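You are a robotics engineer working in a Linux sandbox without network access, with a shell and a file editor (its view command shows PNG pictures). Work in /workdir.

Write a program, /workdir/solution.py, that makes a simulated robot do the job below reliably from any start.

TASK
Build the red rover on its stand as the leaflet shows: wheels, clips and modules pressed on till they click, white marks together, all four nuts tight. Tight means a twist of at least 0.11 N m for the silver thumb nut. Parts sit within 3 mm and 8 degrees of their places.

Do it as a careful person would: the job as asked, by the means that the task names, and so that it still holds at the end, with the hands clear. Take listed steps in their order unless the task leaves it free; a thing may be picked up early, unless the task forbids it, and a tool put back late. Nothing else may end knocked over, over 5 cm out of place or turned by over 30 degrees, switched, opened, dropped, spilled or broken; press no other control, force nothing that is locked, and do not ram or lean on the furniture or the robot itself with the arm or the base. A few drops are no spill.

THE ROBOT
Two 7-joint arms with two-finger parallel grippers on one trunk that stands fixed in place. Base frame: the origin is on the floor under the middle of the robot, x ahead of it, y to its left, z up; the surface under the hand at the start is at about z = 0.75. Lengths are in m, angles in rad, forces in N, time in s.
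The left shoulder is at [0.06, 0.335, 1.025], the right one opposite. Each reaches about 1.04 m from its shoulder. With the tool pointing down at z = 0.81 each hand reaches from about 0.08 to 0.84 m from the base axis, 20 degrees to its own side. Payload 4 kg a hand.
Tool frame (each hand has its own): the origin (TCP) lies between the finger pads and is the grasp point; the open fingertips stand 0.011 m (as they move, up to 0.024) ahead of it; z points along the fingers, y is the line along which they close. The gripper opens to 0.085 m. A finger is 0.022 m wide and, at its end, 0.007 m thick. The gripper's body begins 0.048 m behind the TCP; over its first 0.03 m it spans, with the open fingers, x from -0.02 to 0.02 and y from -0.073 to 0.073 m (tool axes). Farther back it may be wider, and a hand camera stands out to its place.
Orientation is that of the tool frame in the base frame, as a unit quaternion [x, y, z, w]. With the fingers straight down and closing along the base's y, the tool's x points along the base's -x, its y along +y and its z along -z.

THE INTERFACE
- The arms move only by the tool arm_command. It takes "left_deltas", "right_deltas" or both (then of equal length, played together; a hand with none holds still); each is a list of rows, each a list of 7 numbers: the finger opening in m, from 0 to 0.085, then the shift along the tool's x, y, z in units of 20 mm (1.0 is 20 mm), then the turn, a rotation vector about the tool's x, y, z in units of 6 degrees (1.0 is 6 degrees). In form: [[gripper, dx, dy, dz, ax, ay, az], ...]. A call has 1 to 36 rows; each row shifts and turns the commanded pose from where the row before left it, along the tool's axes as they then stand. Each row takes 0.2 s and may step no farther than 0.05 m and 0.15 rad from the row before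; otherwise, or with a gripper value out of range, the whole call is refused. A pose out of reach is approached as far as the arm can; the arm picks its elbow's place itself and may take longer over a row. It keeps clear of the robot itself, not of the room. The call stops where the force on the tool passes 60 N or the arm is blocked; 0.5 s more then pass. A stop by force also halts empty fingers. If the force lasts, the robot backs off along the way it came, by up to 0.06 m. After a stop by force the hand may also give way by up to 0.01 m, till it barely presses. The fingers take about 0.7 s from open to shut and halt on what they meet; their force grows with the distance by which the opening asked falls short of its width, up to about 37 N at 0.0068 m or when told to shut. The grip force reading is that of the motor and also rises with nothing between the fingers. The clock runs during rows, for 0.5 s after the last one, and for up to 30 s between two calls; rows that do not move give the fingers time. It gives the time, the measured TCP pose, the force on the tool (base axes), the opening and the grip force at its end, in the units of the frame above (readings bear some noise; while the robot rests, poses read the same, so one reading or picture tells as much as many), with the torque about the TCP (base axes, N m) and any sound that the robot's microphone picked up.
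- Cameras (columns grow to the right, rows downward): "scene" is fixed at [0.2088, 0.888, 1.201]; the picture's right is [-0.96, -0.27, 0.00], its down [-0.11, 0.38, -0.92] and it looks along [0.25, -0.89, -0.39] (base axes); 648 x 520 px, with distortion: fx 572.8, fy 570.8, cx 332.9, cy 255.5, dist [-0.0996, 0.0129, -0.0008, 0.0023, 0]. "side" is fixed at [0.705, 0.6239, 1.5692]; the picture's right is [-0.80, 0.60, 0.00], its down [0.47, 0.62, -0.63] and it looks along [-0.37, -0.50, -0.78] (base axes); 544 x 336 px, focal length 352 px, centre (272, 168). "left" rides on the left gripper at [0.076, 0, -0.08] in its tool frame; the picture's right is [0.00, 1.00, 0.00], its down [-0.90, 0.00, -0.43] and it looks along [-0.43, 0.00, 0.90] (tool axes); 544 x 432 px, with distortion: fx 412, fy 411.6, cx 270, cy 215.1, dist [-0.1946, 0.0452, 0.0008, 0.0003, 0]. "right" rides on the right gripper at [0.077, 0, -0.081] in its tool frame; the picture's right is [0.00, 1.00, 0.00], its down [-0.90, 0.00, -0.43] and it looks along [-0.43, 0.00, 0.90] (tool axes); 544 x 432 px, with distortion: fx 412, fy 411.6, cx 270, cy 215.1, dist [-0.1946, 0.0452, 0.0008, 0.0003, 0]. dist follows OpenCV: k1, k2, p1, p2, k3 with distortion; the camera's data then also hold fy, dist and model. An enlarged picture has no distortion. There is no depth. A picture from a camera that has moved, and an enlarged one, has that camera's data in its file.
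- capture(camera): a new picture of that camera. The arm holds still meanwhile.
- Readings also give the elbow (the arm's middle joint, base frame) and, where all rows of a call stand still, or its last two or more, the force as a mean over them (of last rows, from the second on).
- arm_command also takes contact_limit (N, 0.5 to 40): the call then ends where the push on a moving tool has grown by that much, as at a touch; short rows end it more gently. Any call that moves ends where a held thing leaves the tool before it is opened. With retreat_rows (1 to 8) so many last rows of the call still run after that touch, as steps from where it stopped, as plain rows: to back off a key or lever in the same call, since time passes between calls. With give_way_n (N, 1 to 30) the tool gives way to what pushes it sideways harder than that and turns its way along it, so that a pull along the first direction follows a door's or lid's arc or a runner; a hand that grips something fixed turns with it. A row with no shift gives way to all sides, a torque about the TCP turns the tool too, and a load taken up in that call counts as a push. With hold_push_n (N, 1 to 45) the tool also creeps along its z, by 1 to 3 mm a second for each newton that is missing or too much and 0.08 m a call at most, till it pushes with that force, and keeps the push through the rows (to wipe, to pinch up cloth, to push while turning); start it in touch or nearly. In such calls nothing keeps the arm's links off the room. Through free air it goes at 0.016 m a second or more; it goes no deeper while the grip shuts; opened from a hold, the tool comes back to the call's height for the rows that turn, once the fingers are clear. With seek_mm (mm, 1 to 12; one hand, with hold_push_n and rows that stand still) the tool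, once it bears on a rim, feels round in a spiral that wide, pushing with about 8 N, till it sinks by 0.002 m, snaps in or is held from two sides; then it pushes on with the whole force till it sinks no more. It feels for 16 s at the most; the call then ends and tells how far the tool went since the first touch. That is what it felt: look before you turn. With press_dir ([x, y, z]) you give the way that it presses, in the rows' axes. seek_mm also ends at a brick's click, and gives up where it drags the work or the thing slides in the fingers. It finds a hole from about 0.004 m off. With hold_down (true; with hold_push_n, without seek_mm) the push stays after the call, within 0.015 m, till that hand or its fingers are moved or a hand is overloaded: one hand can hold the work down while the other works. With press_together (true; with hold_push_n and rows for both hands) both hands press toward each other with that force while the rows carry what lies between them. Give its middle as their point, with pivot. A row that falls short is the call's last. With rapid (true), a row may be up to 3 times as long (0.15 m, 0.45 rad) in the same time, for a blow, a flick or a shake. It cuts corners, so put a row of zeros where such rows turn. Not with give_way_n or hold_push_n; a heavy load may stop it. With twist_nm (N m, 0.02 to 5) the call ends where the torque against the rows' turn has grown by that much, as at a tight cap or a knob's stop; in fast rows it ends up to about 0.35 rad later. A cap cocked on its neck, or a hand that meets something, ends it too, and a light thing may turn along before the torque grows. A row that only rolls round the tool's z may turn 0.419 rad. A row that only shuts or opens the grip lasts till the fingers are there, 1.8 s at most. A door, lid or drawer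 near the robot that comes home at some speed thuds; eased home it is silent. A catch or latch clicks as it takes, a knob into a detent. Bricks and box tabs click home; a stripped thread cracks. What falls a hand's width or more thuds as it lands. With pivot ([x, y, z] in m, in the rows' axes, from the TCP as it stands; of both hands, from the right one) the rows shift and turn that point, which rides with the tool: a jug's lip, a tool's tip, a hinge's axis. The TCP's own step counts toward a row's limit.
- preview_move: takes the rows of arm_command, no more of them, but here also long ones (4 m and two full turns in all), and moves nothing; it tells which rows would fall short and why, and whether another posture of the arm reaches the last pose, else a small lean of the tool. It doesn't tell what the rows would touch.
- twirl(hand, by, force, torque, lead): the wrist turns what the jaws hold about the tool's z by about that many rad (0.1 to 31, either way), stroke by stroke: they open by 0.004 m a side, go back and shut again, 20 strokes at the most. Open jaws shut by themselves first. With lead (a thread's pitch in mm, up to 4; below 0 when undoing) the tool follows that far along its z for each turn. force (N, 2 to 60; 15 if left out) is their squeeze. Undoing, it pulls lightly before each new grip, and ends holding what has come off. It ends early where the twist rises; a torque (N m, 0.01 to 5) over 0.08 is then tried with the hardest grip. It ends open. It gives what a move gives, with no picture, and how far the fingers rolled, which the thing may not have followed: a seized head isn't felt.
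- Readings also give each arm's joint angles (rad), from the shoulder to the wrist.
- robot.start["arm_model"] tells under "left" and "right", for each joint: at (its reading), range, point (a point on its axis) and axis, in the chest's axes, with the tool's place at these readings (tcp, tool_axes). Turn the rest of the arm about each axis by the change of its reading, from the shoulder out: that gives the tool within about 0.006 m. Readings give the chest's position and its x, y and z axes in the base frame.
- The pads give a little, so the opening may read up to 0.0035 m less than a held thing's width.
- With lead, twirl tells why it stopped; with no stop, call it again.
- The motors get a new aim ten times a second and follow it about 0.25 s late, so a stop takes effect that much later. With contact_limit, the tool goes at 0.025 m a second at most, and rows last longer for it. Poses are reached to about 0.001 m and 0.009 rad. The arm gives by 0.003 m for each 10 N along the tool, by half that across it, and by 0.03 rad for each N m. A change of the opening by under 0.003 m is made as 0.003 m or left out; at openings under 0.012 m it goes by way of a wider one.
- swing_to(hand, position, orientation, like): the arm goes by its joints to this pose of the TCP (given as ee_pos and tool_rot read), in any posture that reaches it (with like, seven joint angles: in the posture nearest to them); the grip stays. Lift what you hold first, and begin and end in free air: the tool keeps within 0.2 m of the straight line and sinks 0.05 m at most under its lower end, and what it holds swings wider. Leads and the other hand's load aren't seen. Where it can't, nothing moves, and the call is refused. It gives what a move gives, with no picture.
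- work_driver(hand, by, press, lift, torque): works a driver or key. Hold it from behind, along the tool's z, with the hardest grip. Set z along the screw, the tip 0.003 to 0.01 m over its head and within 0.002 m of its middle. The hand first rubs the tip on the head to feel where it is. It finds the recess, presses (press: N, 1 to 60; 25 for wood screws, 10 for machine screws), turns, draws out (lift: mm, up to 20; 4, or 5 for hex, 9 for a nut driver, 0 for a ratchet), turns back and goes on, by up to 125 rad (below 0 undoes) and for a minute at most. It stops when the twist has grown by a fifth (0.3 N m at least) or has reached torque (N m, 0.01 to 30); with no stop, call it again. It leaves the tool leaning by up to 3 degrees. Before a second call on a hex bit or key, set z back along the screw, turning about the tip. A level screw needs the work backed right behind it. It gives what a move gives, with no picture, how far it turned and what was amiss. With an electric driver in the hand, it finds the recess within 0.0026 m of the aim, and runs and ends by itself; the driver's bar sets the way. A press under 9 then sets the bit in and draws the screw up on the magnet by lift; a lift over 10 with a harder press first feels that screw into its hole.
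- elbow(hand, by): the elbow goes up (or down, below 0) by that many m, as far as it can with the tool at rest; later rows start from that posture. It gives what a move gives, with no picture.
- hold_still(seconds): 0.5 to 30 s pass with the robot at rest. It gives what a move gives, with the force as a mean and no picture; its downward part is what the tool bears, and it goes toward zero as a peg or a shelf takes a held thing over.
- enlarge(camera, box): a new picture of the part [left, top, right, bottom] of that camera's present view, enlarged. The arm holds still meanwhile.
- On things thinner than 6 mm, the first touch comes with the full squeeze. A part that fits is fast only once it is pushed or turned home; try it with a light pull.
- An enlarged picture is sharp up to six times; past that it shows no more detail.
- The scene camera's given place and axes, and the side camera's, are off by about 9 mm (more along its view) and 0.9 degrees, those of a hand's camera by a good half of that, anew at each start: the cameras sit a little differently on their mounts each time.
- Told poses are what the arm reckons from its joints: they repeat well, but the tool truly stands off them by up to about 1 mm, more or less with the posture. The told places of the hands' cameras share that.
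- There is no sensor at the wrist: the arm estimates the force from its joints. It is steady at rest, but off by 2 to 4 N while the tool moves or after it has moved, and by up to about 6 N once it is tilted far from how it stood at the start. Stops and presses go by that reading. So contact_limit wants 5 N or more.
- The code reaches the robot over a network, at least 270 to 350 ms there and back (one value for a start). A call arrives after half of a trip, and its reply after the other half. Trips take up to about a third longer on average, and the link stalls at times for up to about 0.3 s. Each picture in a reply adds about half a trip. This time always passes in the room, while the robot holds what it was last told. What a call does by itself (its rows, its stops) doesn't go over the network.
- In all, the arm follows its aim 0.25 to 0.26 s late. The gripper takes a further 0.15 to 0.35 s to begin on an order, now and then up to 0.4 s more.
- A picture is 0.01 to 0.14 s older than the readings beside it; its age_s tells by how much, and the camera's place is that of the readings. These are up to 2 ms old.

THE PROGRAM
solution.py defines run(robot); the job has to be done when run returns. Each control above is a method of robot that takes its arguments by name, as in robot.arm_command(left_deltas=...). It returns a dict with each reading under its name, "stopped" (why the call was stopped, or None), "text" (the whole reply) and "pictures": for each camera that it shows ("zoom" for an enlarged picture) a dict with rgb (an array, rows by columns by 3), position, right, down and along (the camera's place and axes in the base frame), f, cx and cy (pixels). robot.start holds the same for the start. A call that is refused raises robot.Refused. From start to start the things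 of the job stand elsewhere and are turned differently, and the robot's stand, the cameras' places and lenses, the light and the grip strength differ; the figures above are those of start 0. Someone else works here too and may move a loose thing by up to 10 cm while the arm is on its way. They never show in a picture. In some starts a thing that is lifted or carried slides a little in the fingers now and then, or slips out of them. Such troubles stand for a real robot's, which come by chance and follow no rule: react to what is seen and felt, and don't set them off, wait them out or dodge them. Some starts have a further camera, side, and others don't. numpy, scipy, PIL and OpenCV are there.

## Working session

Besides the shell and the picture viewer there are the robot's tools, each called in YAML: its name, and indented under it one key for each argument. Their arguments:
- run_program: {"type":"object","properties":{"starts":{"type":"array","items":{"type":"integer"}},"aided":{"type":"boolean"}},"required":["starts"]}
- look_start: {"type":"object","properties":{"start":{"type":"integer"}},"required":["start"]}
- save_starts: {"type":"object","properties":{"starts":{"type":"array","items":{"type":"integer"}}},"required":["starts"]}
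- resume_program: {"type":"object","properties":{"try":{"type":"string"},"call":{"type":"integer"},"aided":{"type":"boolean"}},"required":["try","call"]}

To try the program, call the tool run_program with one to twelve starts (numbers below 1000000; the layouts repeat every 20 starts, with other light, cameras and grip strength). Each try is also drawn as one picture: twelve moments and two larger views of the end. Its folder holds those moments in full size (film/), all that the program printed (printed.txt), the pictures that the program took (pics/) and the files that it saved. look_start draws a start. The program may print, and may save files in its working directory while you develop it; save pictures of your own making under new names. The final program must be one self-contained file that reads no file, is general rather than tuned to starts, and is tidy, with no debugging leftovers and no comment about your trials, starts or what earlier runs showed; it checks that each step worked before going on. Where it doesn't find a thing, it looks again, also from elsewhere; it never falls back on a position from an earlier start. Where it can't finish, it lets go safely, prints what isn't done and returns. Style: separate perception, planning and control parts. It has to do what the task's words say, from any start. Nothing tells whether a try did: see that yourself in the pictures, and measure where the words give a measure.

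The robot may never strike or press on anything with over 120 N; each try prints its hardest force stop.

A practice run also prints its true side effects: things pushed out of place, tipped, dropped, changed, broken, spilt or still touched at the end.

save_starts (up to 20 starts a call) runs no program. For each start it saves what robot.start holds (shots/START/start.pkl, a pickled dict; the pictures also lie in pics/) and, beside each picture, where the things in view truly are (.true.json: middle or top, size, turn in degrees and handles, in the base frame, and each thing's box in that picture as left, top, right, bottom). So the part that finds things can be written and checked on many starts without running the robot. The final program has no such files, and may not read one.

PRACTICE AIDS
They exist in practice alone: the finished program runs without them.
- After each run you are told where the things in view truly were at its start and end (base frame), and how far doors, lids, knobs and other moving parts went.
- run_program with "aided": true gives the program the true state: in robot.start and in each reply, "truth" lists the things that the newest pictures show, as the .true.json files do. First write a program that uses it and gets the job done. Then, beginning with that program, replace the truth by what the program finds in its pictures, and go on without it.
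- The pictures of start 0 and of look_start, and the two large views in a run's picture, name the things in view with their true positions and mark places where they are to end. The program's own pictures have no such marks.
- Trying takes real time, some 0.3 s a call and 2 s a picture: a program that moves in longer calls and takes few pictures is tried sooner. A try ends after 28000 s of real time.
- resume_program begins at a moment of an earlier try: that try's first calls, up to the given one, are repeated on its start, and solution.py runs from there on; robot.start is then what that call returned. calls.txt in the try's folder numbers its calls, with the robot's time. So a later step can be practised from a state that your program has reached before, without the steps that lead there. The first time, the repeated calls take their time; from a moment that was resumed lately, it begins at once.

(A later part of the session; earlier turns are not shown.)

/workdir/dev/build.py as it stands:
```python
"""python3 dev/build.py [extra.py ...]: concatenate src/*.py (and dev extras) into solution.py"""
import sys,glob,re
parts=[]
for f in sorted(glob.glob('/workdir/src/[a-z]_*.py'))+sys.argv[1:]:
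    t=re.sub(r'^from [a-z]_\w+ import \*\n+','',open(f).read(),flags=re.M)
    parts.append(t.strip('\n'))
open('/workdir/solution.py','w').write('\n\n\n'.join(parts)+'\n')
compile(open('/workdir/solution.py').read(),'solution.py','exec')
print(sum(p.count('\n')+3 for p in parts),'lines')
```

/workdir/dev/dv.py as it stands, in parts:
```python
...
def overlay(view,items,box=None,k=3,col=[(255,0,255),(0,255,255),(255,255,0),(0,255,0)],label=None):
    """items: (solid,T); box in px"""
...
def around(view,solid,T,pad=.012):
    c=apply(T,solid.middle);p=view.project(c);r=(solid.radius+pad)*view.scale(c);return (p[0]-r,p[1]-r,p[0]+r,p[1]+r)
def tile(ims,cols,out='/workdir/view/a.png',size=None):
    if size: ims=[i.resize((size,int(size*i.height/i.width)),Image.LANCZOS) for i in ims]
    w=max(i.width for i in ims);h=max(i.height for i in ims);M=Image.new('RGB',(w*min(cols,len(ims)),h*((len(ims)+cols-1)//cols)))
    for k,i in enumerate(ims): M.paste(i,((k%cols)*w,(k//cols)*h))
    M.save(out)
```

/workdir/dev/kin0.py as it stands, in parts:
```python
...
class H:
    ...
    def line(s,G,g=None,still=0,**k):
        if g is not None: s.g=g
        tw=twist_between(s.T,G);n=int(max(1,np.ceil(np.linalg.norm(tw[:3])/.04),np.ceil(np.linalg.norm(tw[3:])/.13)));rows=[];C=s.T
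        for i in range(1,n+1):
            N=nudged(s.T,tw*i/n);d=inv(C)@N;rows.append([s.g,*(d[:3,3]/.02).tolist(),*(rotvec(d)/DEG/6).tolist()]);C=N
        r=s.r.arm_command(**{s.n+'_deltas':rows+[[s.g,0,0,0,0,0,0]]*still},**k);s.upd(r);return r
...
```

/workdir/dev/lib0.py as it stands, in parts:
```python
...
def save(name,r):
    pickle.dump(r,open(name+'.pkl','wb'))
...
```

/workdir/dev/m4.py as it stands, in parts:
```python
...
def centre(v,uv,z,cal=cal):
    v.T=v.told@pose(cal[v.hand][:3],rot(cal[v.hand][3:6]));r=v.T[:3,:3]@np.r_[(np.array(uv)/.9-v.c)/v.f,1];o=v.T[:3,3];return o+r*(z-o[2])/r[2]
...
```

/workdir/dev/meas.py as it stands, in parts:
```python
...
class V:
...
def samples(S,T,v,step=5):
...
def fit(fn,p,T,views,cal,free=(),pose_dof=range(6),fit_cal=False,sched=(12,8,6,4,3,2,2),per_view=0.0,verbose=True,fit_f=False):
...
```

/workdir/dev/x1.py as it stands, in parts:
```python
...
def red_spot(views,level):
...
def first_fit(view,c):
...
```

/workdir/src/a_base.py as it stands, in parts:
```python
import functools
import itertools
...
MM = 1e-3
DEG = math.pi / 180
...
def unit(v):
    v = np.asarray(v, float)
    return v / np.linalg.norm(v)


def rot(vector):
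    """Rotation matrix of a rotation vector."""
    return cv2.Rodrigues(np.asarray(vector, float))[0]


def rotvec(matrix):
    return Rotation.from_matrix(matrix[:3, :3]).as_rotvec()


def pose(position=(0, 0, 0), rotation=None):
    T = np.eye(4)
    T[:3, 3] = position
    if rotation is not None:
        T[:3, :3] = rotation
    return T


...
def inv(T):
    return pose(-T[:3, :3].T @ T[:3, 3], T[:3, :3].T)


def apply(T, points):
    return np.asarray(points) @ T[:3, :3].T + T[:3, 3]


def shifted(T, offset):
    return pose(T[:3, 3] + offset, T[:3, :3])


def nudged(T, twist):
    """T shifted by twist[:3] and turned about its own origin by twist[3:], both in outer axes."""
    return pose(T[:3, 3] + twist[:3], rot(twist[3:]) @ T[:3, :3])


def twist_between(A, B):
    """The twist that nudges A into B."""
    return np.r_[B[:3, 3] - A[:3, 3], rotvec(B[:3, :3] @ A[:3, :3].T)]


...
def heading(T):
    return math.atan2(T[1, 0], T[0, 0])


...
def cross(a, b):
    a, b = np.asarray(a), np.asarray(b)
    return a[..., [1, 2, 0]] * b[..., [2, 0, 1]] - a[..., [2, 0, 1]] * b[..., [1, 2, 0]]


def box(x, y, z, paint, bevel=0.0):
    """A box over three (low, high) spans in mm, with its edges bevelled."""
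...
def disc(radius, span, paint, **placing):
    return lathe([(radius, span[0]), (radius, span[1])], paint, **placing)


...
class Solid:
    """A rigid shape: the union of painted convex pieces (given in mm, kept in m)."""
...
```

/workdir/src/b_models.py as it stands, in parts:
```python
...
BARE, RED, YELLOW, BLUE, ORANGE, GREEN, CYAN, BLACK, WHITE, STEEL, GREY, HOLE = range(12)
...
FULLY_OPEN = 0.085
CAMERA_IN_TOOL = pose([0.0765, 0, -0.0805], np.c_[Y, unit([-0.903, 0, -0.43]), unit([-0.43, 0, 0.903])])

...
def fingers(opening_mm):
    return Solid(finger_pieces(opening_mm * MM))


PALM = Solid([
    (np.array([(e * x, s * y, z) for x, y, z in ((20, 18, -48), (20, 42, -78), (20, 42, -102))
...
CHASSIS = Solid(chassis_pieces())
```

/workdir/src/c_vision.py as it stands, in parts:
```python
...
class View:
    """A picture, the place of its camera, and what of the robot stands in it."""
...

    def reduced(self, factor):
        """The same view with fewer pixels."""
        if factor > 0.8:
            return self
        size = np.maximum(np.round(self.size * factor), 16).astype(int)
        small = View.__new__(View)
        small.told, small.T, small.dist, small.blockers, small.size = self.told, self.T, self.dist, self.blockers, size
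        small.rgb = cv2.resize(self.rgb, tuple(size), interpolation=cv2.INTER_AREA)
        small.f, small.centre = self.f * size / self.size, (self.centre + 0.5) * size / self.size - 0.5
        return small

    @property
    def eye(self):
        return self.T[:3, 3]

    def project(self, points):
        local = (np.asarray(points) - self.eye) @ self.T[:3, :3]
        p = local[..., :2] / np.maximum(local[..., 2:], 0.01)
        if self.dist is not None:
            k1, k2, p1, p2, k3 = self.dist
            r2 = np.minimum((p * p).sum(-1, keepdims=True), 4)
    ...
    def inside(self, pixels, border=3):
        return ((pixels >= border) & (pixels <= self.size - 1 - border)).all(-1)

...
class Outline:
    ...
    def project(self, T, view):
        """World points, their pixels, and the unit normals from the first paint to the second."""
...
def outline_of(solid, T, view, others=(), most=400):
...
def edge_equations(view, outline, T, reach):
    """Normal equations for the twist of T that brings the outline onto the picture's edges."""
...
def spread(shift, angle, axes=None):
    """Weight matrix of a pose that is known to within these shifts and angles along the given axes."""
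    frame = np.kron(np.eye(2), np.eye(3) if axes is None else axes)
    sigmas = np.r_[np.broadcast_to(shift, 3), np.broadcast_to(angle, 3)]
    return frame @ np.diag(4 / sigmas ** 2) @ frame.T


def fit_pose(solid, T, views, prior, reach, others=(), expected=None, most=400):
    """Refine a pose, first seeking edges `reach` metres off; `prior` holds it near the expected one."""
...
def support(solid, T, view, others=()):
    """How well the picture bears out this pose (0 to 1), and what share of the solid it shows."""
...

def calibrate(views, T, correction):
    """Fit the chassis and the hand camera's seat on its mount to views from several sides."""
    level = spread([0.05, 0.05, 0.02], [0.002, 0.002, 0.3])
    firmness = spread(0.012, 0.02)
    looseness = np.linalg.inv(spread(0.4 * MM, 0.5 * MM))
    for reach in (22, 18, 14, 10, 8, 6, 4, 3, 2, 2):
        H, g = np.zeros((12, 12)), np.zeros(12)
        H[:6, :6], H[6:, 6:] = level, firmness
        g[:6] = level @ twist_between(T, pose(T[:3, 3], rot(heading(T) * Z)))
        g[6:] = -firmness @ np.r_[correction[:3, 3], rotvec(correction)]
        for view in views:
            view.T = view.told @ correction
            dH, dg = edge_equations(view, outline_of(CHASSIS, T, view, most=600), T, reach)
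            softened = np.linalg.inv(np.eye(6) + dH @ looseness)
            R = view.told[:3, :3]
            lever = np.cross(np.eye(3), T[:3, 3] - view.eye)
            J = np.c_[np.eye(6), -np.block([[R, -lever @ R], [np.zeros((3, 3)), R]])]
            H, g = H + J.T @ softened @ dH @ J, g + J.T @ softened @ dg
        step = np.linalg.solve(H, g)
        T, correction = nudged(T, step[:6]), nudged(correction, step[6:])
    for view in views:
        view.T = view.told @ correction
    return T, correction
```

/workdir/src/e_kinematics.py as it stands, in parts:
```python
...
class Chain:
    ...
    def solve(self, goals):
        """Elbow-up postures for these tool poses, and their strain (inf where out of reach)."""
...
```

View /workdir/view/a.png

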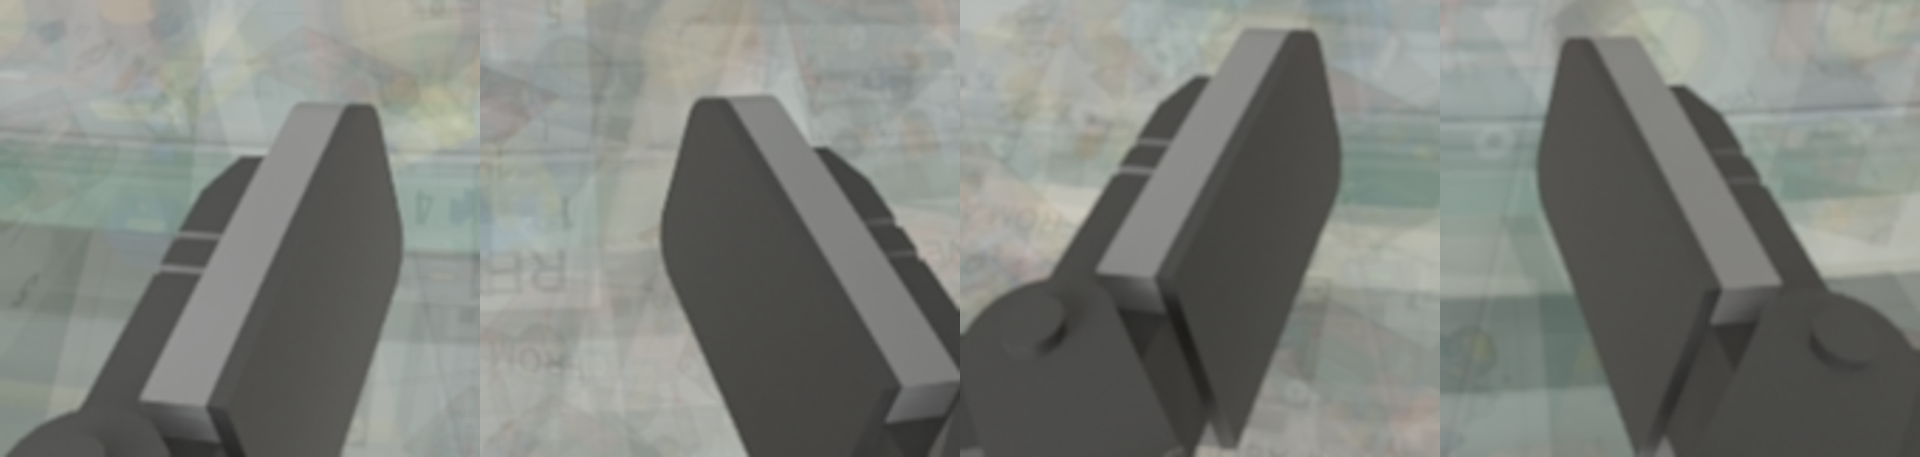

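```bash
cd /workdir/dev; cat meas.py | head -70
```

```text
import sys;sys.path[:0]=['/workdir/src','/workdir/dev']
from shapes import *
import pickle
from scipy.ndimage import map_coordinates,gaussian_filter
GAMMA=[1.0]
class V:
    def __init__(s,e):
        p=e['pic'];s.hand=e['hand'];s.rgb=p['rgb'];s.img=cv2.GaussianBlur((p["rgb"].astype(np.float32)/255)**GAMMA[0],(0,0),0.7)
        R=np.c_[p['right'],p['down'],p['along']];u,_,vt=np.linalg.svd(R);s.told=pose(p['position'],u@vt)
        s.f=np.array([p['f'],p.get('fy',p['f'])]);s.c=np.array([p['cx'],p['cy']]);s.dist=p.get('dist');s.T=s.told;s.k=1
    def px(s,P,T=None,k=None):
        q=apply(inv(s.T if T is None else T),P);return s.pq(q[:,:2]/q[:,2:]*(s.k if k is None else k))
    def pq(s,x):
        if s.dist is not None:
            r2=(x*x).sum(1)[:,None];d=s.dist;xy=x[:,:1]*x[:,1:]
            x=x*(1+d[0]*r2+d[1]*r2*r2)+np.c_[2*d[2]*xy+d[3]*(r2+2*x[:,:1]**2),d[2]*(r2+2*x[:,1:]**2)+2*d[3]*xy]
        return x*s.f+s.c
def samples(S,T,v,step=5):
    eye=apply(inv(T),v.T[:3,3]);front=S.planes[:,:3]@eye+S.planes[:,3]>0;E=S.edges
    a,b=front[E[:,2]],front[E[:,3]];E=E[(a!=b)|(a&b&S.sharp)]
    p0,p1=v.px(apply(T,S.vertices[E[:,0]])),v.px(apply(T,S.vertices[E[:,1]]))
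    ln=np.linalg.norm(p1-p0,axis=1);n=np.clip(np.round(ln/step),0,120).astype(int);n[(n==0)&(ln>2.5)]=1
    i=np.repeat(np.arange(len(E)),n);t=(np.arange(n.sum())-np.repeat(np.cumsum(n)-n,n)+.5)/n[i]
    i0,i1=E[i,0],E[i,1];P=S.vertices[i0]*(1-t[:,None])+S.vertices[i1]*t[:,None]
    uv=v.px(apply(T,P));h,w=v.rgb.shape[:2];ok=(uv>8).all(1)&(uv[:,0]<w-8)&(uv[:,1]<h-8)
    i0,i1,t,P,uv=i0[ok],i1[ok],t[ok],P[ok],uv[ok]
    if not len(P): return None
    r=P-eye;d=np.linalg.norm(r,axis=1);r/=d[:,None];side=cross(r,S.vertices[i1]-S.vertices[i0]);side/=np.linalg.norm(side,axis=1)[:,None]
    e=1.2/v.f[0]
    (da,fa),(db,fb),(da0,_),(db0,_)=[S.cast(eye,r+k*e*side) for k in(-1,1,-.02,.02)]
    vis=(np.minimum(da0,db0)>d-3e-4)
    pa,pb=np.where(np.isfinite(da),S.paints[fa],0),np.where(np.isfinite(db),S.paints[fb],0)
    crease=(S.planes[fa,:3]*S.planes[fb,:3]).sum(1)<0.85
    ok=vis&((pa!=pb)|(crease&(pa>0)))
    nrm=v.px(apply(T,P+side*1e-4))-uv;tan=v.px(apply(T,P+1e-3*(S.vertices[i1]-S.vertices[i0])))-uv;tan/=np.linalg.norm(tan,axis=1)[:,None]
    n2=np.c_[-tan[:,1],tan[:,0]];n2*=np.sign((n2*nrm).sum(1))[:,None]
    return dict(i0=i0[ok],i1=i1[ok],t=t[ok,None],uv=uv[ok],n=n2[ok],w=np.where(pa!=pb,1,.5)[ok])
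def search(v,s,rng):
    k=np.arange(-rng-1,rng+1.01,.5);n=s['n'];tn=n[:,::-1]*[1,-1];pr=0
    for o in(-1.5,0,1.5):
        q=(s['uv']+o*tn)[:,None]+k[None,:,None]*n[:,None]
        pr=pr+cv2.remap(v.img,q[...,0].astype(np.float32),q[...,1].astype(np.float32),cv2.INTER_CUBIC,borderMode=cv2.BORDER_REPLICATE)/3
    g=np.linalg.norm(pr[:,2:]-pr[:,:-2],axis=2);k=k[1:-1]
    pk=(g[:,1:-1]>=g[:,2:])&(g[:,1:-1]>g[:,:-2]);sc=np.where(pk,np.minimum(g[:,1:-1],.12)*np.exp(-.5*(k[1:-1]/(rng*.6))**2),0)
    j=sc.argmax(1)+1;r=np.arange(len(j));a,b,c=g[r,j-1],g[r,j],g[r,j+1]
    off=k[j]+.5*.5*(a-c)/np.minimum(a-2*b+c,-1e-6);w=np.where(sc.max(1)>0,np.clip((b-.008)/.04,0,1),0)
    return np.clip(off,-rng-1,rng+1),w
def fit(fn,p,T,views,cal,free=(),pose_dof=range(6),fit_cal=False,sched=(12,8,6,4,3,2,2),per_view=0.0,verbose=True,fit_f=False):
    p=dict(p);free=list(free);p0=dict(p)
    for v in views:
        if not hasattr(v,'dv'): v.dv=np.zeros(6)
    def camT(v,c=None,dv=None):
        c=cal[v.hand] if c is None else c;dv=v.dv if dv is None else dv
        return nudged(v.told@pose(c[:3],rot(c[3:6])),dv)
    hands=sorted(cal);nf=len(free);N=6+nf+7*len(hands)+6*len(views)
    for rng in sched:
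        S=Solid(fn(p));dV=[(np.vstack([x[0] for x in fn({**p,k:p[k]+.01})])*MM-S.vertices)/.01 for k in free]
        H=np.zeros((N,N));g=np.zeros(N);rep=[]
        for vi,v in enumerate(views):
            v.T=camT(v);v.k=1+cal[v.hand][6];s=samples(S,T,v)
            if s is None or len(s['t'])<5: rep.append(0);continue
            off,w=search(v,s,rng);w=w*s['w']/(1+(off/(rng*.35))**2)
            mix=lambda A:A[s['i0']]*(1-s['t'])+A[s['i1']]*s['t'];P=mix(S.vertices);W=apply(T,P);J=np.zeros((len(P),N));e=1e-5
            d=lambda uv:((uv-s['uv'])*s['n']).sum(1)
            for k in range(6):
                J[:,k]=d(v.px(apply(nudged(T,np.eye(6)[k]*e),P)))/e
                J[:,6+nf+7*hands.index(v.hand)+k]=d(v.px(W,camT(v,c=cal[v.hand]+np.eye(7)[k]*e)))/e
                J[:,6+nf+7*len(hands)+6*vi+k]=d(v.px(W,camT(v,dv=v.dv+np.eye(6)[k]*e)))/e
            J[:,6+nf+7*hands.index(v.hand)+6]=d(v.px(W,k=v.k+e))/e
            for k in range(nf): J[:,6+k]=d(v.px(apply(T,P+mix(dV[k])*.01)))/.01
```

```bash
cd /workdir/dev; sed -n 70,95p meas.py; cat > m5.py <<'E'
from meas import *
import glob
np.set_printoptions(precision=2,suppress=True,linewidth=200)
NOM=np.array([.0768,0,-.0815])
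def pads(p):
    out=[]
    prof=[(e*p['hx'],p['rear']) for e in(-1,1)]+[(e*(p['hx']-p['r']+p['r']*math.cos(a)),p['tip']-p['r']+p['r']*math.sin(a)) for e in(-1,1) for a in np.arange(0,91,22.5)*DEG]
    for s in(-1,1):
        for a,b,c in((p['y0'],p['y1'],BLACK),(p['y1'],p['y2'],GREY)):
            out.append((np.array([(x,s*y,z) for x,z in prof for y in(a,b)]),c))
    return out
views=[];cal={}
for f in sorted(glob.glob('/workdir/runs/009*/survey.pkl')+glob.glob('/workdir/runs/010*/survey.pkl')):
    D=pickle.load(open(f,'rb'))
    for h in('right','left'):
        T,c=D['cal'][h]
        if abs(T[2,3]-.781)>.003: continue
        E=[e for e in D['log'] if e['hand']==h]
        m=np.mean([e['pic']['rgb'] for e in E],0);m=(255*(m/255)**.7).astype(np.uint8)
        v=V(dict(pic=dict(E[0]['pic'],rgb=m),hand=f+h))
        R=Rotation.from_matrix([(inv(e['T'])@V(e).told)[:3,:3] for e in E]).mean().as_matrix()
        v.told=pose(NOM,R);views.append(v);cal[v.hand]=np.r_[c[:3,3],rotvec(c),0];v.z=T[2,3];v.w=E[0]['w']
print(len(views),rotvec(views[0].told),rotvec(views[5].told),rotvec(CAMERA_IN_TOOL))
p=dict(hx=11,rear=-26.5,tip=11,r=4,y0=42.6,y1=43.8,y2=50)
r=fit(pads,p,np.eye(4),views,cal,free=['rear','tip','r','y0','y1','y2'],pose_dof=[],per_view=.001,sched=(8,6,5,4,3,3,2,2,2))
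for v in views: print(v.hand[14:],v.w,round(v.z,4),v.dv*1e3)
print(np.mean([v.dv for v in views],0)*1e3,np.std([v.dv for v in views],0)*1e3)
E
OMP_NUM_THREADS=1 python3 m5.py
```

```text
            for k in range(nf): J[:,6+k]=d(v.px(apply(T,P+mix(dV[k])*.01)))/.01
            H+=J.T@(J*w[:,None]);g+=J.T@(w*off);rep.append(np.sqrt((w*off**2).sum()/w.sum()))
        sig=np.r_[[.02 if k in pose_dof else 1e-8 for k in range(3)],[.2 if k in pose_dof else 1e-8 for k in range(3,6)],[1.]*nf,
            np.tile(np.r_[np.array([.005]*3+[.01]*3)*(1 if fit_cal else 1e-6),.01 if fit_f else 1e-8],len(hands)),np.tile(np.array([1e-3]*3+[1.5e-3]*3)*max(per_view,1e-6),len(views))]
        x0=np.zeros(N);x0[6+nf+7*len(hands):]=np.concatenate([v.dv for v in views])
        lam=9/sig**2;x=np.linalg.solve(H+np.diag(lam),g-lam*x0)
        T=nudged(T,x[:6])
        for k,n in enumerate(free): p[n]+=x[6+k]
        for k,h in enumerate(hands): cal[h]=cal[h]+x[6+nf+7*k:6+nf+7*k+7]
        for k,v in enumerate(views): v.dv=v.dv+x[6+nf+7*len(hands)+6*k:][:6]
    for v in views: v.T=camT(v)
    if verbose: print(fn.__name__,'pos',np.round(T[:3,3],4),'rv',np.round(rotvec(T)/DEG,2),'rms',np.round(rep,2));print({k:round(float(p[k]),2) for k in free})
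    return p,T
def draw(fn,p,T,views,out='/workdir/view/a.png',cols=4,sc=1):
    S=Solid(fn(p));ims=[]
    for v in views:
        im=cv2.resize(v.rgb,None,fx=sc,fy=sc,interpolation=cv2.INTER_CUBIC);s=samples(S,T,v,3)
        if s is not None:
            for u in (s['uv']+.5)*sc-.5: im[int(round(u[1])),int(round(u[0]))]=(0,255,0)
        c=np.zeros((int(440*sc),int(544*sc),3),np.uint8);c[:im.shape[0],:im.shape[1]]=im[:c.shape[0],:c.shape[1]];ims.append(c)
    if out is None: return ims
    tile(ims,out,cols)
def tile(ims,out='/workdir/view/a.png',cols=4):
    ims=list(ims)
    while len(ims)%cols: ims.append(ims[0]*0)
    cv2.imwrite(out,np.vstack([np.hstack(ims[i:i+cols]) for i in range(0,len(ims),cols)])[...,::-1])Traceback (most recent call last):
  File "/workdir/dev/m5.py", line 23, in <module>
    print(len(views),rotvec(views[0].told),rotvec(views[5].told),rotvec(CAMERA_IN_TOOL))
                                                                        ^^^^^^^^^^^^^^
NameError: name 'CAMERA_IN_TOOL' is not defined
```

```bash
cd /workdir/dev; sed -i 's/,rotvec(CAMERA_IN_TOOL))/)/; s/per_view=.001/per_view=1.0/' m5.py; sed -i 's/^print(len(views).*/print(len(views),[np.round(v.told[:3,2],4).tolist() for v in views[:6]],np.mean([v.told[:3,:3] for v in views],0).round(4).tolist())/' m5.py; echo "p,T=r;draw(pads,p,T,views[:2],cols=2,sc=2)" >> m5.py; OMP_NUM_THREADS=1 python3 m5.py
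```

```text
19 [[-0.4303, 0.0001, 0.9027], [-0.43, 0.0002, 0.9028], [-0.431, 0.0001, 0.9023], [-0.4296, -0.0003, 0.903], [-0.4305, 0.0011, 0.9026], [-0.4305, 0.0004, 0.9026]] [[0.0001, -0.9027, -0.4303], [1.0, 0.0001, 0.0001], [-0.0, -0.4303, 0.9027]]
pads pos [ 0. -0.  0.] rv [ 0.  0. -0.] rms [0.22 0.34 0.32 0.2  0.19 0.26 0.21 0.19 0.24 0.28 0.21 0.21 0.19 0.19 0.26 0.15 0.19 0.14 0.22]
{'rear': -26.49, 'tip': 11.05, 'r': 4.94, 'y0': 42.83, 'y1': 44.3, 'y2': 49.41}
009_start0/survey.pklright 0.0853 0.7804 [ 0.06  0.46  0.41 -0.13  0.07  0.14]
009_start0/survey.pklleft 0.0853 0.7817 [-0.55 -0.78  0.12  0.15 -0.05  0.05]
009_start4/survey.pklright 0.0852 0.7806 [ 0.47  0.48  0.39  0.04  0.14 -0.06]
009_start4/survey.pklleft 0.0852 0.7803 [-0.18  0.22 -1.08 -0.38 -0.25  0.28]
010_start10/survey.pklright 0.0851 0.7795 [-0.45  0.18 -0.67 -0.11 -0.18  0.16]
010_start10/survey.pklleft 0.0851 0.7814 [-0.03  0.15  0.4  -0.16  0.11  0.15]
010_start2/survey.pklright 0.0851 0.7801 [ 0.14  0.05  0.03 -0.05  0.    0.15]
010_start2/survey.pklleft 0.0851 0.7812 [ 0.27  0.25  0.11 -0.15  0.03  0.09]
010_start3/survey.pklright 0.0852 0.7801 [-0.14 -0.14 -0.42  0.31 -0.11 -0.32]
010_start3/survey.pklleft 0.0852 0.7809 [ 0.09  0.75 -0.29 -0.4  -0.02  0.3 ]
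010_start5/survey.pklleft 0.0851 0.7811 [ 0.46  0.25  0.54 -0.05  0.06  0.01]
010_start6/survey.pklright 0.0853 0.7797 [ 0.36  0.29 -0.51 -0.   -0.05 -0.04]
010_start6/survey.pklleft 0.0853 0.781 [ 0.13  0.68  0.22 -0.21 -0.    0.14]
010_start7/survey.pklright 0.0852 0.7802 [ 0.06  0.27 -0.08 -0.19  0.02  0.19]
010_start7/survey.pklleft 0.0852 0.7811 [-0.18  0.27 -0.35 -0.52 -0.09  0.57]
010_start8/survey.pklright 0.0852 0.7802 [-0.    0.04 -0.34  0.02 -0.09  0.03]
010_start8/survey.pklleft 0.0852 0.7814 [ 0.53 -0.09  0.7   0.06  0.16 -0.08]
010_start9/survey.pklright 0.0852 0.7812 [ 0.2   0.01  1.14 -0.07  0.2   0.12]
010_start9/survey.pklleft 0.0852 0.7806 [-0.06 -0.4  -0.31  0.3  -0.08 -0.32]
[ 0.06  0.15 -0.   -0.08 -0.01  0.08] [0.28 0.35 0.52 0.21 0.11 0.2 ]
```

```bash
cd /workdir; export OMP_NUM_THREADS=1
python3 - <<'E'
p='/workdir/src/b_models.py';t=open(p).read()
t=t.replace("CAMERA_IN_TOOL = pose([0.0765, 0, -0.0805], np.c_[Y, unit([-0.903, 0, -0.43]), unit([-0.43, 0, 0.903])])",
"CAMERA_IN_TOOL = pose([0.0768, 0, -0.0815], rot(-0.4448 * Y) @ rot(90 * DEG * Z))")
t=t.replace('''PALM = Solid([''','''def open_pad_pieces():
    """The pads of the open hand as its camera sees them."""
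    corner = [(6 + 5 * math.cos(a), 6.05 + 5 * math.sin(a)) for a in np.arange(0, 91, 22.5) * DEG]
    profile = [(side * x, z) for x, z in [(11, -26.5), *corner] for side in (-1, 1)]
    return [(np.array([(x, side * y, z) for x, z in profile for y in span]), paint)
            for span, paint in (((42.83, 44.3), BLACK), ((44.3, 49.4), GREY)) for side in (-1, 1)]


OPEN_PADS = Solid(open_pad_pieces())
PALM = Solid([''')
open(p,'w').write(t)
p='/workdir/src/c_vision.py';t=open(p).read()
a=t.index('def calibrate(')
t=t[:a]+'''def pad_view(views):
    """The mean of a hand's pictures, in which only its own fingers stay sharp, placed in the tool frame."""
    view = copy.copy(views[0]).forget()
    view.rgb = (255 * (np.mean([v.rgb for v in views], 0) / 255) ** 0.7).astype(np.uint8)
    view.told = view.T = CAMERA_IN_TOOL
    view.blockers = []
    return view


def rough_mount(pads):
    """How the hand's camera sits on its mount, as far as the fingers in its picture tell."""
    fits = [fit_pose(OPEN_PADS, pose(CAMERA_IN_TOOL[:3, :3] @ offset), [pads], spread(0.01, 0.003), 3 * MM, most=150)
            for offset in itertools.product((-0.006, -0.002, 0.002, 0.006), (-0.005, 0, 0.005), (-0.008, 0, 0.008))]
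    best = max(fits, key=lambda T: support(OPEN_PADS, T, pads)[0])
    return inv(CAMERA_IN_TOOL) @ inv(best) @ CAMERA_IN_TOOL


def calibrate(views, pads, T, correction):
    """Fit the chassis and the hand camera's seat on its mount to views from several sides."""
    level = spread([0.05, 0.05, 0.02], [0.002, 0.002, 0.3])
    firmness = spread(0.012, 0.02)
    sightings = [(view, CHASSIS, spread(0.5 * MM, 0.0012)) for view in views]
    sightings.append((pads, OPEN_PADS, spread(0.1 * MM, 0.003)))
    for reach in (14, 12, 10, 8, 6, 4, 3, 2, 2, 2):
        H, g = np.zeros((12, 12)), np.zeros(12)
        H[:6, :6], H[6:, 6:] = level, firmness
        g[:6] = level @ twist_between(T, pose(T[:3, 3], rot(heading(T) * Z)))
        g[6:] = -firmness @ np.r_[correction[:3, 3], rotvec(correction)]
        for view, solid, trust in sightings:
            where, loose = (T, 1) if solid is CHASSIS else (np.eye(4), 0)
            view.T = view.told @ correction
            dH, dg = edge_equations(view, outline_of(solid, where, view, most=600), where, reach if loose else 3)
            softened = np.linalg.inv(np.eye(6) + dH @ np.linalg.inv(trust))
            R = view.told[:3, :3]
            lever = np.cross(np.eye(3), where[:3, 3] - view.eye)
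            J = np.c_[loose * np.eye(6), -np.block([[R, -lever @ R], [np.zeros((3, 3)), R]])]
            H, g = H + J.T @ softened @ dH @ J, g + J.T @ softened @ dg
        step = np.linalg.solve(H, g)
        T, correction = nudged(T, step[:6]), nudged(correction, step[6:])
    for view in views:
        view.T = view.told @ correction
    return T, correction
'''
a=t.index('    def reduced(');b=t.index('    @property\n    def eye')
t=t[:a]+'''    def forget(self):
        """Drop what was worked out from the pixels."""
        for name in ("smooth", "grain", "paints", "edge_maps"):
            self.__dict__.pop(name, None)
        return self

    def reduced(self, factor):
        """The same view with fewer pixels."""
        if factor > 0.8:
            return self
        small = copy.copy(self).forget()
        small.size = np.maximum(np.round(self.size * factor), 16).astype(int)
        small.rgb = cv2.resize(self.rgb, tuple(small.size), interpolation=cv2.INTER_AREA)
        small.f, small.centre = self.f * small.size / self.size, (self.centre + 0.5) * small.size / self.size - 0.5
        return small

'''+t[b:]
open(p,'w').write(t)
p='/workdir/src/a_base.py';t=open(p).read()
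t=t.replace("import functools","import copy\nimport functools");open(p,'w').write(t)
E
python3 dev/build.py dev/x1.py
cat > dev/recal.py <<'E'
from dv import *
import os
print(CAMERA_IN_TOOL.round(4))
out=pickle.load(open('/workdir/dev/data.pkl','rb')) if os.path.exists('/workdir/dev/data.pkl') and len(sys.argv)>1 else {}
for f in sorted(sum([glob.glob(f'/workdir/runs/{r}*/survey.pkl') for r in sys.argv[1:] or ['009','010']],[])):
    D=pickle.load(open(f,'rb'));n=int(f.split('start')[1].split('/')[0]);T=None;res={}
    c0=red_spot([View(p) for p in D['start']['pictures'].values()],.781)
    for h in('right','left'):
        E=[e for e in D['log'] if e['hand']==h and e['tag']=='chassis'];t=time.time()
        vs=[View(e['pic'],blockers=[(fingers(85),e['T'])]) for e in E]
        pv=pad_view(vs);c1=rough_mount(pv)
        for v in vs: v.T=v.told@c1
        if T is None: T=first_fit(vs[0],c0)
        T,c=calibrate(vs,pv,T,c1);res[h]=(T,c)
        print(n,h,(T[:3,3]*1e3).round(1),round(heading(T)/DEG%360,2),(c[:3,3]*1e3).round(1),(rotvec(c)*1e3).round(0),[round(support(CHASSIS,T,v)[0],2) for v in vs],round(support(OPEN_PADS,np.eye(4),pv)[0],2),'%.1fs'%(time.time()-t))
    out[n]=dict(file=f,cal=res)
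pickle.dump(out,open('/workdir/dev/data.pkl','wb'))
E
cd dev; python3 recal.py
```

```text
968 lines
[[ 0.    -0.903 -0.43   0.077]
 [ 1.     0.     0.     0.   ]
 [ 0.    -0.43   0.903 -0.082]
 [ 0.     0.     0.     1.   ]]
0 right [460.  -32.  780.1] 180.0 [-0.1 -1.4 -5.4] [-3.  6. -4.] [0.68, 0.62, 0.71, 0.61] 0.7 2.6s
0 left [459.  -30.6 777.1] 179.5 [  2.8  -1.8 -11.1] [-3.  6. -3.] [0.34, 0.65, 0.46, 0.61] 0.42 1.8s
4 right [411.6  20.5 780.3] 180.04 [0.4 6.1 2. ] [-1. -4.  3.] [0.66, 0.64, 0.69, 0.58] 0.63 2.5s
4 left [411.1  19.3 781.3] 180.08 [-3.9 -0.8 -0.6] [ 4. 14. -5.] [0.66, 0.69, 0.68, 0.68] 0.72 1.7s
1 right [459.4 -31.4 780.8] 180.08 [ 2.4 -4.4 -8.7] [6. 2. 3.] [0.69, 0.65, 0.7, 0.63] 0.68 2.4s
1 left [459.4 -30.5 781.5] 179.97 [7.2 2.  1.3] [-3. -2. -2.] [0.61, 0.68, 0.68, 0.64] 0.69 1.7s
10 right [410.2   1.3 780.1] 180.08 [-1.4 -1.2 -8.1] [10. -6. -0.] [0.69, 0.66, 0.7, 0.58] 0.66 2.5s
10 left [410.1   0.3 781. ] 180.01 [-1.6 -1.2  1.8] [-2. -9. -7.] [0.59, 0.69, 0.65, 0.65] 0.69 1.7s
2 right [460.  -78.7 780. ] 180.03 [-3.9  5.8  0.6] [5. 6. 1.] [0.72, 0.68, 0.71, 0.62] 0.69 2.4s
2 left [459.7 -80.3 781.2] 180.0 [ 0.1  1.5 -4.8] [-6. -6. -9.] [0.62, 0.69, 0.66, 0.67] 0.65 1.7s
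3 right [458.9 -29.3 780.5] 180.06 [-1.4 -1.3 -7.2] [ -3.  -2. -10.] [0.72, 0.68, 0.74, 0.66] 0.69 2.4s
3 left [459.4 -31.2 781.2] 179.95 [3.7 3.3 3.9] [7. 1. 3.] [0.59, 0.68, 0.71, 0.67] 0.68 1.7s
5 right [ 560.4 -129.2  780. ] 180.1 [-3.  -3.1 -9.3] [ 3. 13.  7.] [0.67, 0.63, 0.64, 0.58] 0.65 2.5s
5 left [ 559.8 -130.3  780.7] 180.01 [1.1 0.4 0.3] [ 8. -4.  6.] [0.61, 0.68, 0.67, 0.69] 0.7 1.7s
6 right [411.6 -79.2 780.3] 179.95 [-2.8 -1.8 -0.5] [-3.  2.  1.] [0.68, 0.65, 0.69, 0.57] 0.7 2.5s
6 left [410.4 -80.1 780.8] 180.03 [-0.9 -3.7  3.1] [ 6. -1.  3.] [0.63, 0.7, 0.69, 0.59] 0.75 1.7s
7 right [ 412.  -129.9  780.3] 180.04 [-7.   1.5 -4.6] [-3. -2. -2.] [0.68, 0.67, 0.7, 0.6] 0.7 2.4s
7 left [ 410.7 -130.1  781.4] 180.06 [-0.3  0.4  5.9] [8. 6. 2.] [0.61, 0.69, 0.72, 0.7] 0.75 1.7s
8 right [ 510.5 -181.3  780.5] 180.03 [ 4.8 -1.4 -6. ] [10. -4.  3.] [0.69, 0.67, 0.7, 0.61] 0.68 2.6s
8 left [ 510.4 -180.4  780.9] 179.98 [ 1.2 -4.6 -6.5] [-9.  0.  7.] [0.62, 0.7, 0.7, 0.67] 0.7 1.7s
9 right [ 409.2 -129.3  780.1] 180.03 [-6.4 -2.4  5.9] [0. 3. 1.] [0.65, 0.67, 0.73, 0.57] 0.74 2.6s
9 left [ 409.7 -129.4  780.9] 180.0 [ 7.   0.7 -1.9] [ 2.  6. -0.] [0.6, 0.71, 0.74, 0.7] 0.71 1.8s
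```

```bash
cd /workdir; export OMP_NUM_THREADS=1
python3 - <<'E'
p='/workdir/src/c_vision.py';t=open(p).read()
a=t.index('    fits = [fit_pose(OPEN_PADS');b=t.index('    return inv(CAMERA_IN_TOOL) @ inv(best)')
t=t[:a]+'''    best = np.eye(4)
    for step, counts in ((np.array([0.005, 0.005, 0.009]), (2, 2, 2)), (np.array([0.002, 0.002, 0.004]), (1, 1, 1))):
        tries = [shifted(best, CAMERA_IN_TOOL[:3, :3] @ (step * k))
                 for k in itertools.product(*(range(-n, n + 1) for n in counts))]
        fits = [fit_pose(OPEN_PADS, T, [pads], spread(0.01, 0.003), 0.55 * step[0], most=100) for T in tries]
        best = max(fits, key=lambda T: support(OPEN_PADS, T, pads)[0])
'''+t[b:]
open(p,'w').write(t)
E
python3 dev/build.py dev/x1.py; cd dev; python3 recal.py | cut -c1-120 | head -4
cat >> dv.py <<'E'
def load(n):
    """views in the right arm's frame, chassis pose"""
    d=pickle.load(open('/workdir/dev/data.pkl','rb'))[n];D=pickle.load(open(d['file'],'rb'));C=d['cal']['right'][0];vs=[]
    for e in D['log']:
        T,c=d['cal'][e['hand']];b=C[:3,3]-T[:3,3]
        v=View(e['pic'],c,b);v.blockers=[(fingers(85),shifted(v.told@inv(CAMERA_IN_TOOL),b))];v.tag=e['tag'];v.hand=e['hand'];vs.append(v)
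    return vs,C
def truth(n): return json.load(open(f'/workdir/shots/{n%20}/pics/000_scene.true.json'))['things']
def ortho(vs,C,level,xr=(-260,260),yr=(-600,600),res=.8):
    xs,ys=np.arange(*xr,res)*MM,np.arange(*yr,res)*MM
    g=apply(C,np.stack([*np.meshgrid(xs,ys,indexing='ij'),np.full((len(xs),len(ys)),level)],-1));st=[]
    for v in vs:
        p=v.project(g).astype(np.float32);im=cv2.remap(v.rgb,p[...,0],p[...,1],cv2.INTER_LINEAR).astype(np.float32)
        ok=v.inside(p)&~((p[...,1]>270)&(np.abs(p[...,0]-272)>110));im[~ok]=np.nan;st.append(im)
    return np.array(st)
E
cat > t9.py <<'E'
from dv import *
import warnings;warnings.simplefilter('ignore')
st=[]
for n in range(11):
    vs,C=load(n);st.append(np.nanmedian(ortho([v for v in vs if v.tag!='leaflet'],C,-.0256,(-200,200),(-480,480),.5),0))
m=np.nan_to_num(np.nanmedian(st,0)).astype(np.uint8);im=Image.fromarray(m);d=ImageDraw.Draw(im)
for y in range(-450,451,50): d.text(((y+480)*2,0),str(y),fill=(255,255,0));d.line([((y+480)*2,10),((y+480)*2,25)],fill=(255,255,0))
for x in range(-150,151,50): d.text((0,(x+200)*2),str(x),fill=(255,255,0));d.line([(20,(x+200)*2),(40,(x+200)*2)],fill=(255,255,0))
im.save('/workdir/view/a.png');np.save('/workdir/dev/ortho.npy',m)
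E
python3 t9.py
```

```text
971 lines
[[ 0.    -0.903 -0.43   0.077]
 [ 1.     0.     0.     0.   ]
 [ 0.    -0.43   0.903 -0.082]
 [ 0.     0.     0.     1.   ]]
```

View /workdir/view/a.png

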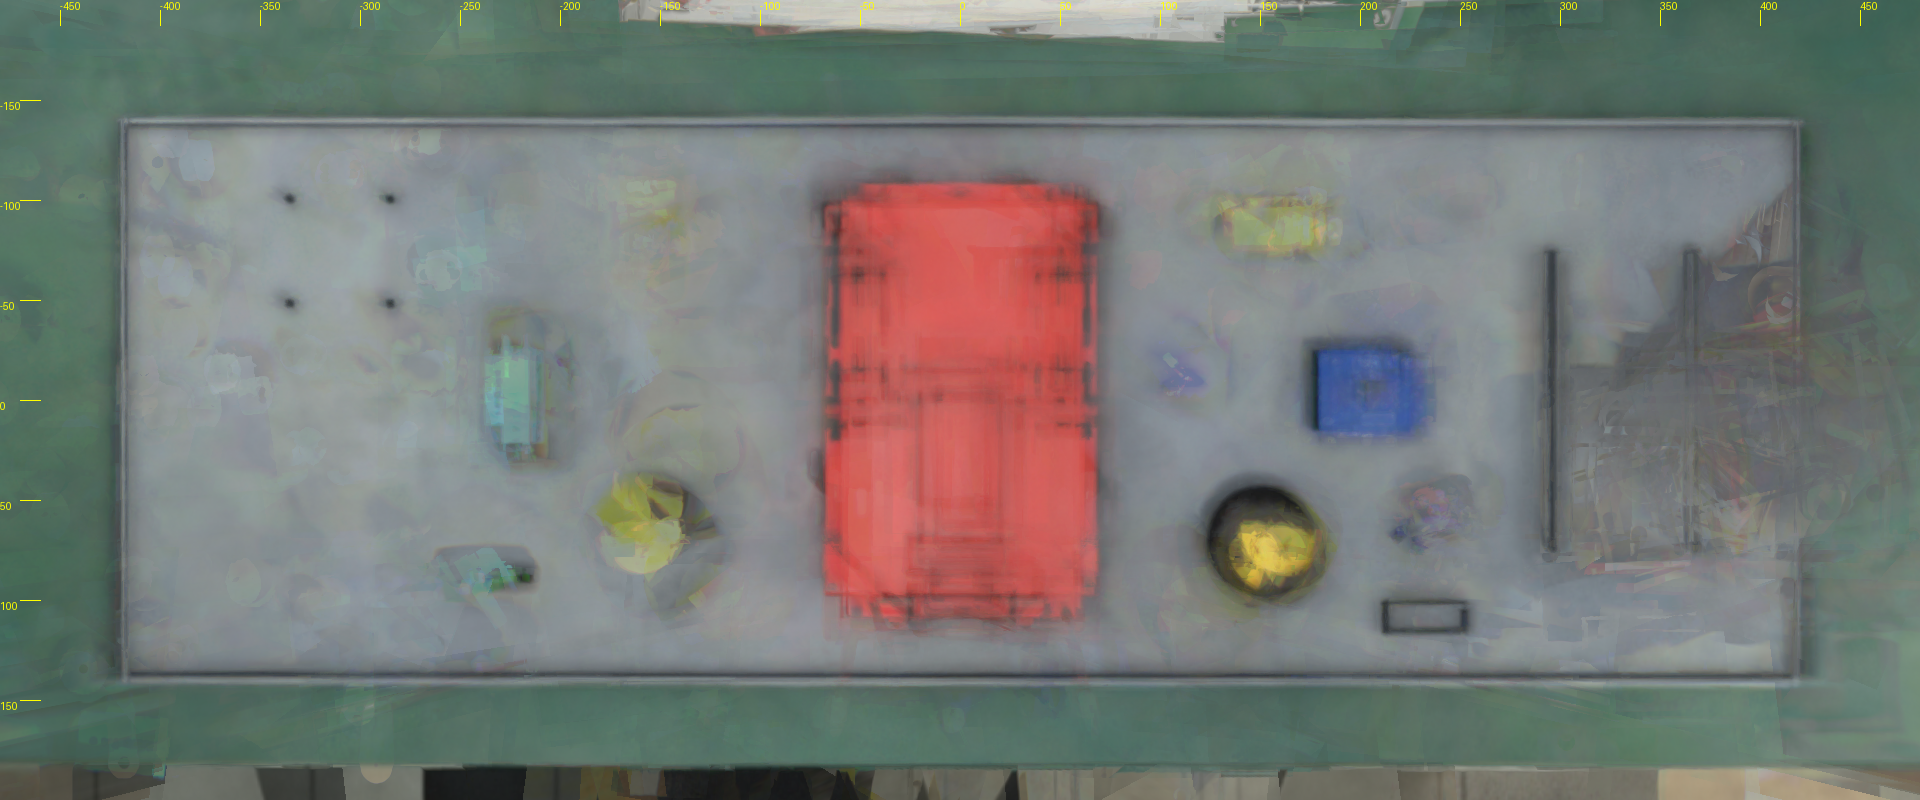

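```bash
cd /workdir/dev; export OMP_NUM_THREADS=1; python3 recal.py | grep -E "^(0|1) " | cut -c1-130
cat > m6.py <<'E'
from meas import *
import dv
np.set_printoptions(precision=2,suppress=True,linewidth=200)
views=[];cal={'h':np.zeros(7)}
for n in (0,1,2,3,4,5,9):
    vs,C=dv.load(n)
    for v in vs:
        T=inv(C)@v.T
        views.append(V(dict(hand='h',pic=dict(rgb=v.rgb,position=T[:3,3],right=T[:3,0],down=T[:3,1],along=T[:3,2],f=v.f[0],fy=v.f[1],cx=v.centre[0],cy=v.centre[1],dist=v.dist))))
F=-25.6
def rim(p):
    o=[]
    for s in(-1,1):
        o+=[box((s*p['xi'],s*p['xo']),(-p['yo'],p['yo']),(F-5,p['h']),GREY),box((-p['xo'],p['xo']),(s*p['yi'],s*p['yo']),(F-5,p['h']),GREY)]
    return o+[box((-p['xo']+.1,p['xo']-.1),(-p['yo']+.1,p['yo']-.1),(F-5,F),WHITE)]
def rails(p): return [box((-p['L'],p['L']),(y-p['w'],y+p['w']),(F,p['h']),GREY) for y in(p['y0'],p['y1'])]
def pegs(p): return [disc(p['r'],(F,p['h']),BLACK,at=(x,y,0),sides=8) for x in(p['x0'],p['x1']) for y in(p['y0'],p['y1'])]
def holder(p):
    return [box((p['x']+s*(p['a']-2),p['x']+s*p['a']),(p['y']-p['b'],p['y']+p['b']),(F,p['h']),GREY) for s in(-1,1)]+[box((p['x']-p['a'],p['x']+p['a']),(p['y']+s*(p['b']-2),p['y']+s*p['b']),(F,p['h']),GREY) for s in(-1,1)]
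ims=[]
for fn,p in((rim,dict(xi=137,xo=140,yi=417,yo=420,h=F+5)),(rails,dict(L=75,w=4,y0=295,y1=365,h=F+10)),(pegs,dict(r=2,h=F+10,x0=-100,x1=-48,y0=-335,y1=-285)),(holder,dict(x=108,y=232,a=8,b=21,h=F+6))):
    vv=[v for v in views if samples(Solid(fn(p)),np.eye(4),v) is not None][:70]
    p,T=fit(fn,p,np.eye(4),vv,cal,free=list(p),pose_dof=[],per_view=.7,sched=(6,4,3,3,2,2,2),verbose=False);print(fn.__name__,{k:round(float(x),1) for k,x in p.items()})
vs,C=dv.load(1)
dv.tile([dv.overlay(v,[],dv.around(v,dv.CHASSIS,C,.02),2) for v in vs if v.tag=='chassis'][:6],3,size=640)
E
python3 m6.py
```

```text
0 right [460. -32. 780.] 180.0 [-0.1 -1.4 -5.4] [-3.  6. -4.] [0.68, 0.62, 0.71, 0.61] 0.7 4.1s
0 left [458.9 -30.6 779.4] 179.88 [  2.1  -1.  -13.1] [-3.  8. -9.] [0.47, 0.66, 0.48, 0.61] 0.63 3.5s
1 right [459.4 -31.4 780.8] 180.08 [ 2.4 -4.4 -8.7] [6. 2. 3.] [0.69, 0.65, 0.7, 0.63] 0.68 4.1s
1 left [459.4 -30.5 781.5] 179.97 [7.2 2.  1.3] [-3. -2. -2.] [0.61, 0.68, 0.68, 0.64] 0.69 3.4s
rim {'xi': 137.2, 'xo': 140.3, 'yi': 417.0, 'yo': 419.8, 'h': -22.2}
rails {'L': 74.5, 'w': 3.3, 'y0': 295.1, 'y1': 365.2, 'h': -14.8}
pegs {'r': 2.4, 'h': -15.6, 'x0': -100.6, 'x1': -48.5, 'y0': -335.2, 'y1': -285.4}
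holder {'x': 107.6, 'y': 232.0, 'a': 8.0, 'b': 21.2, 'h': -22.5}
```

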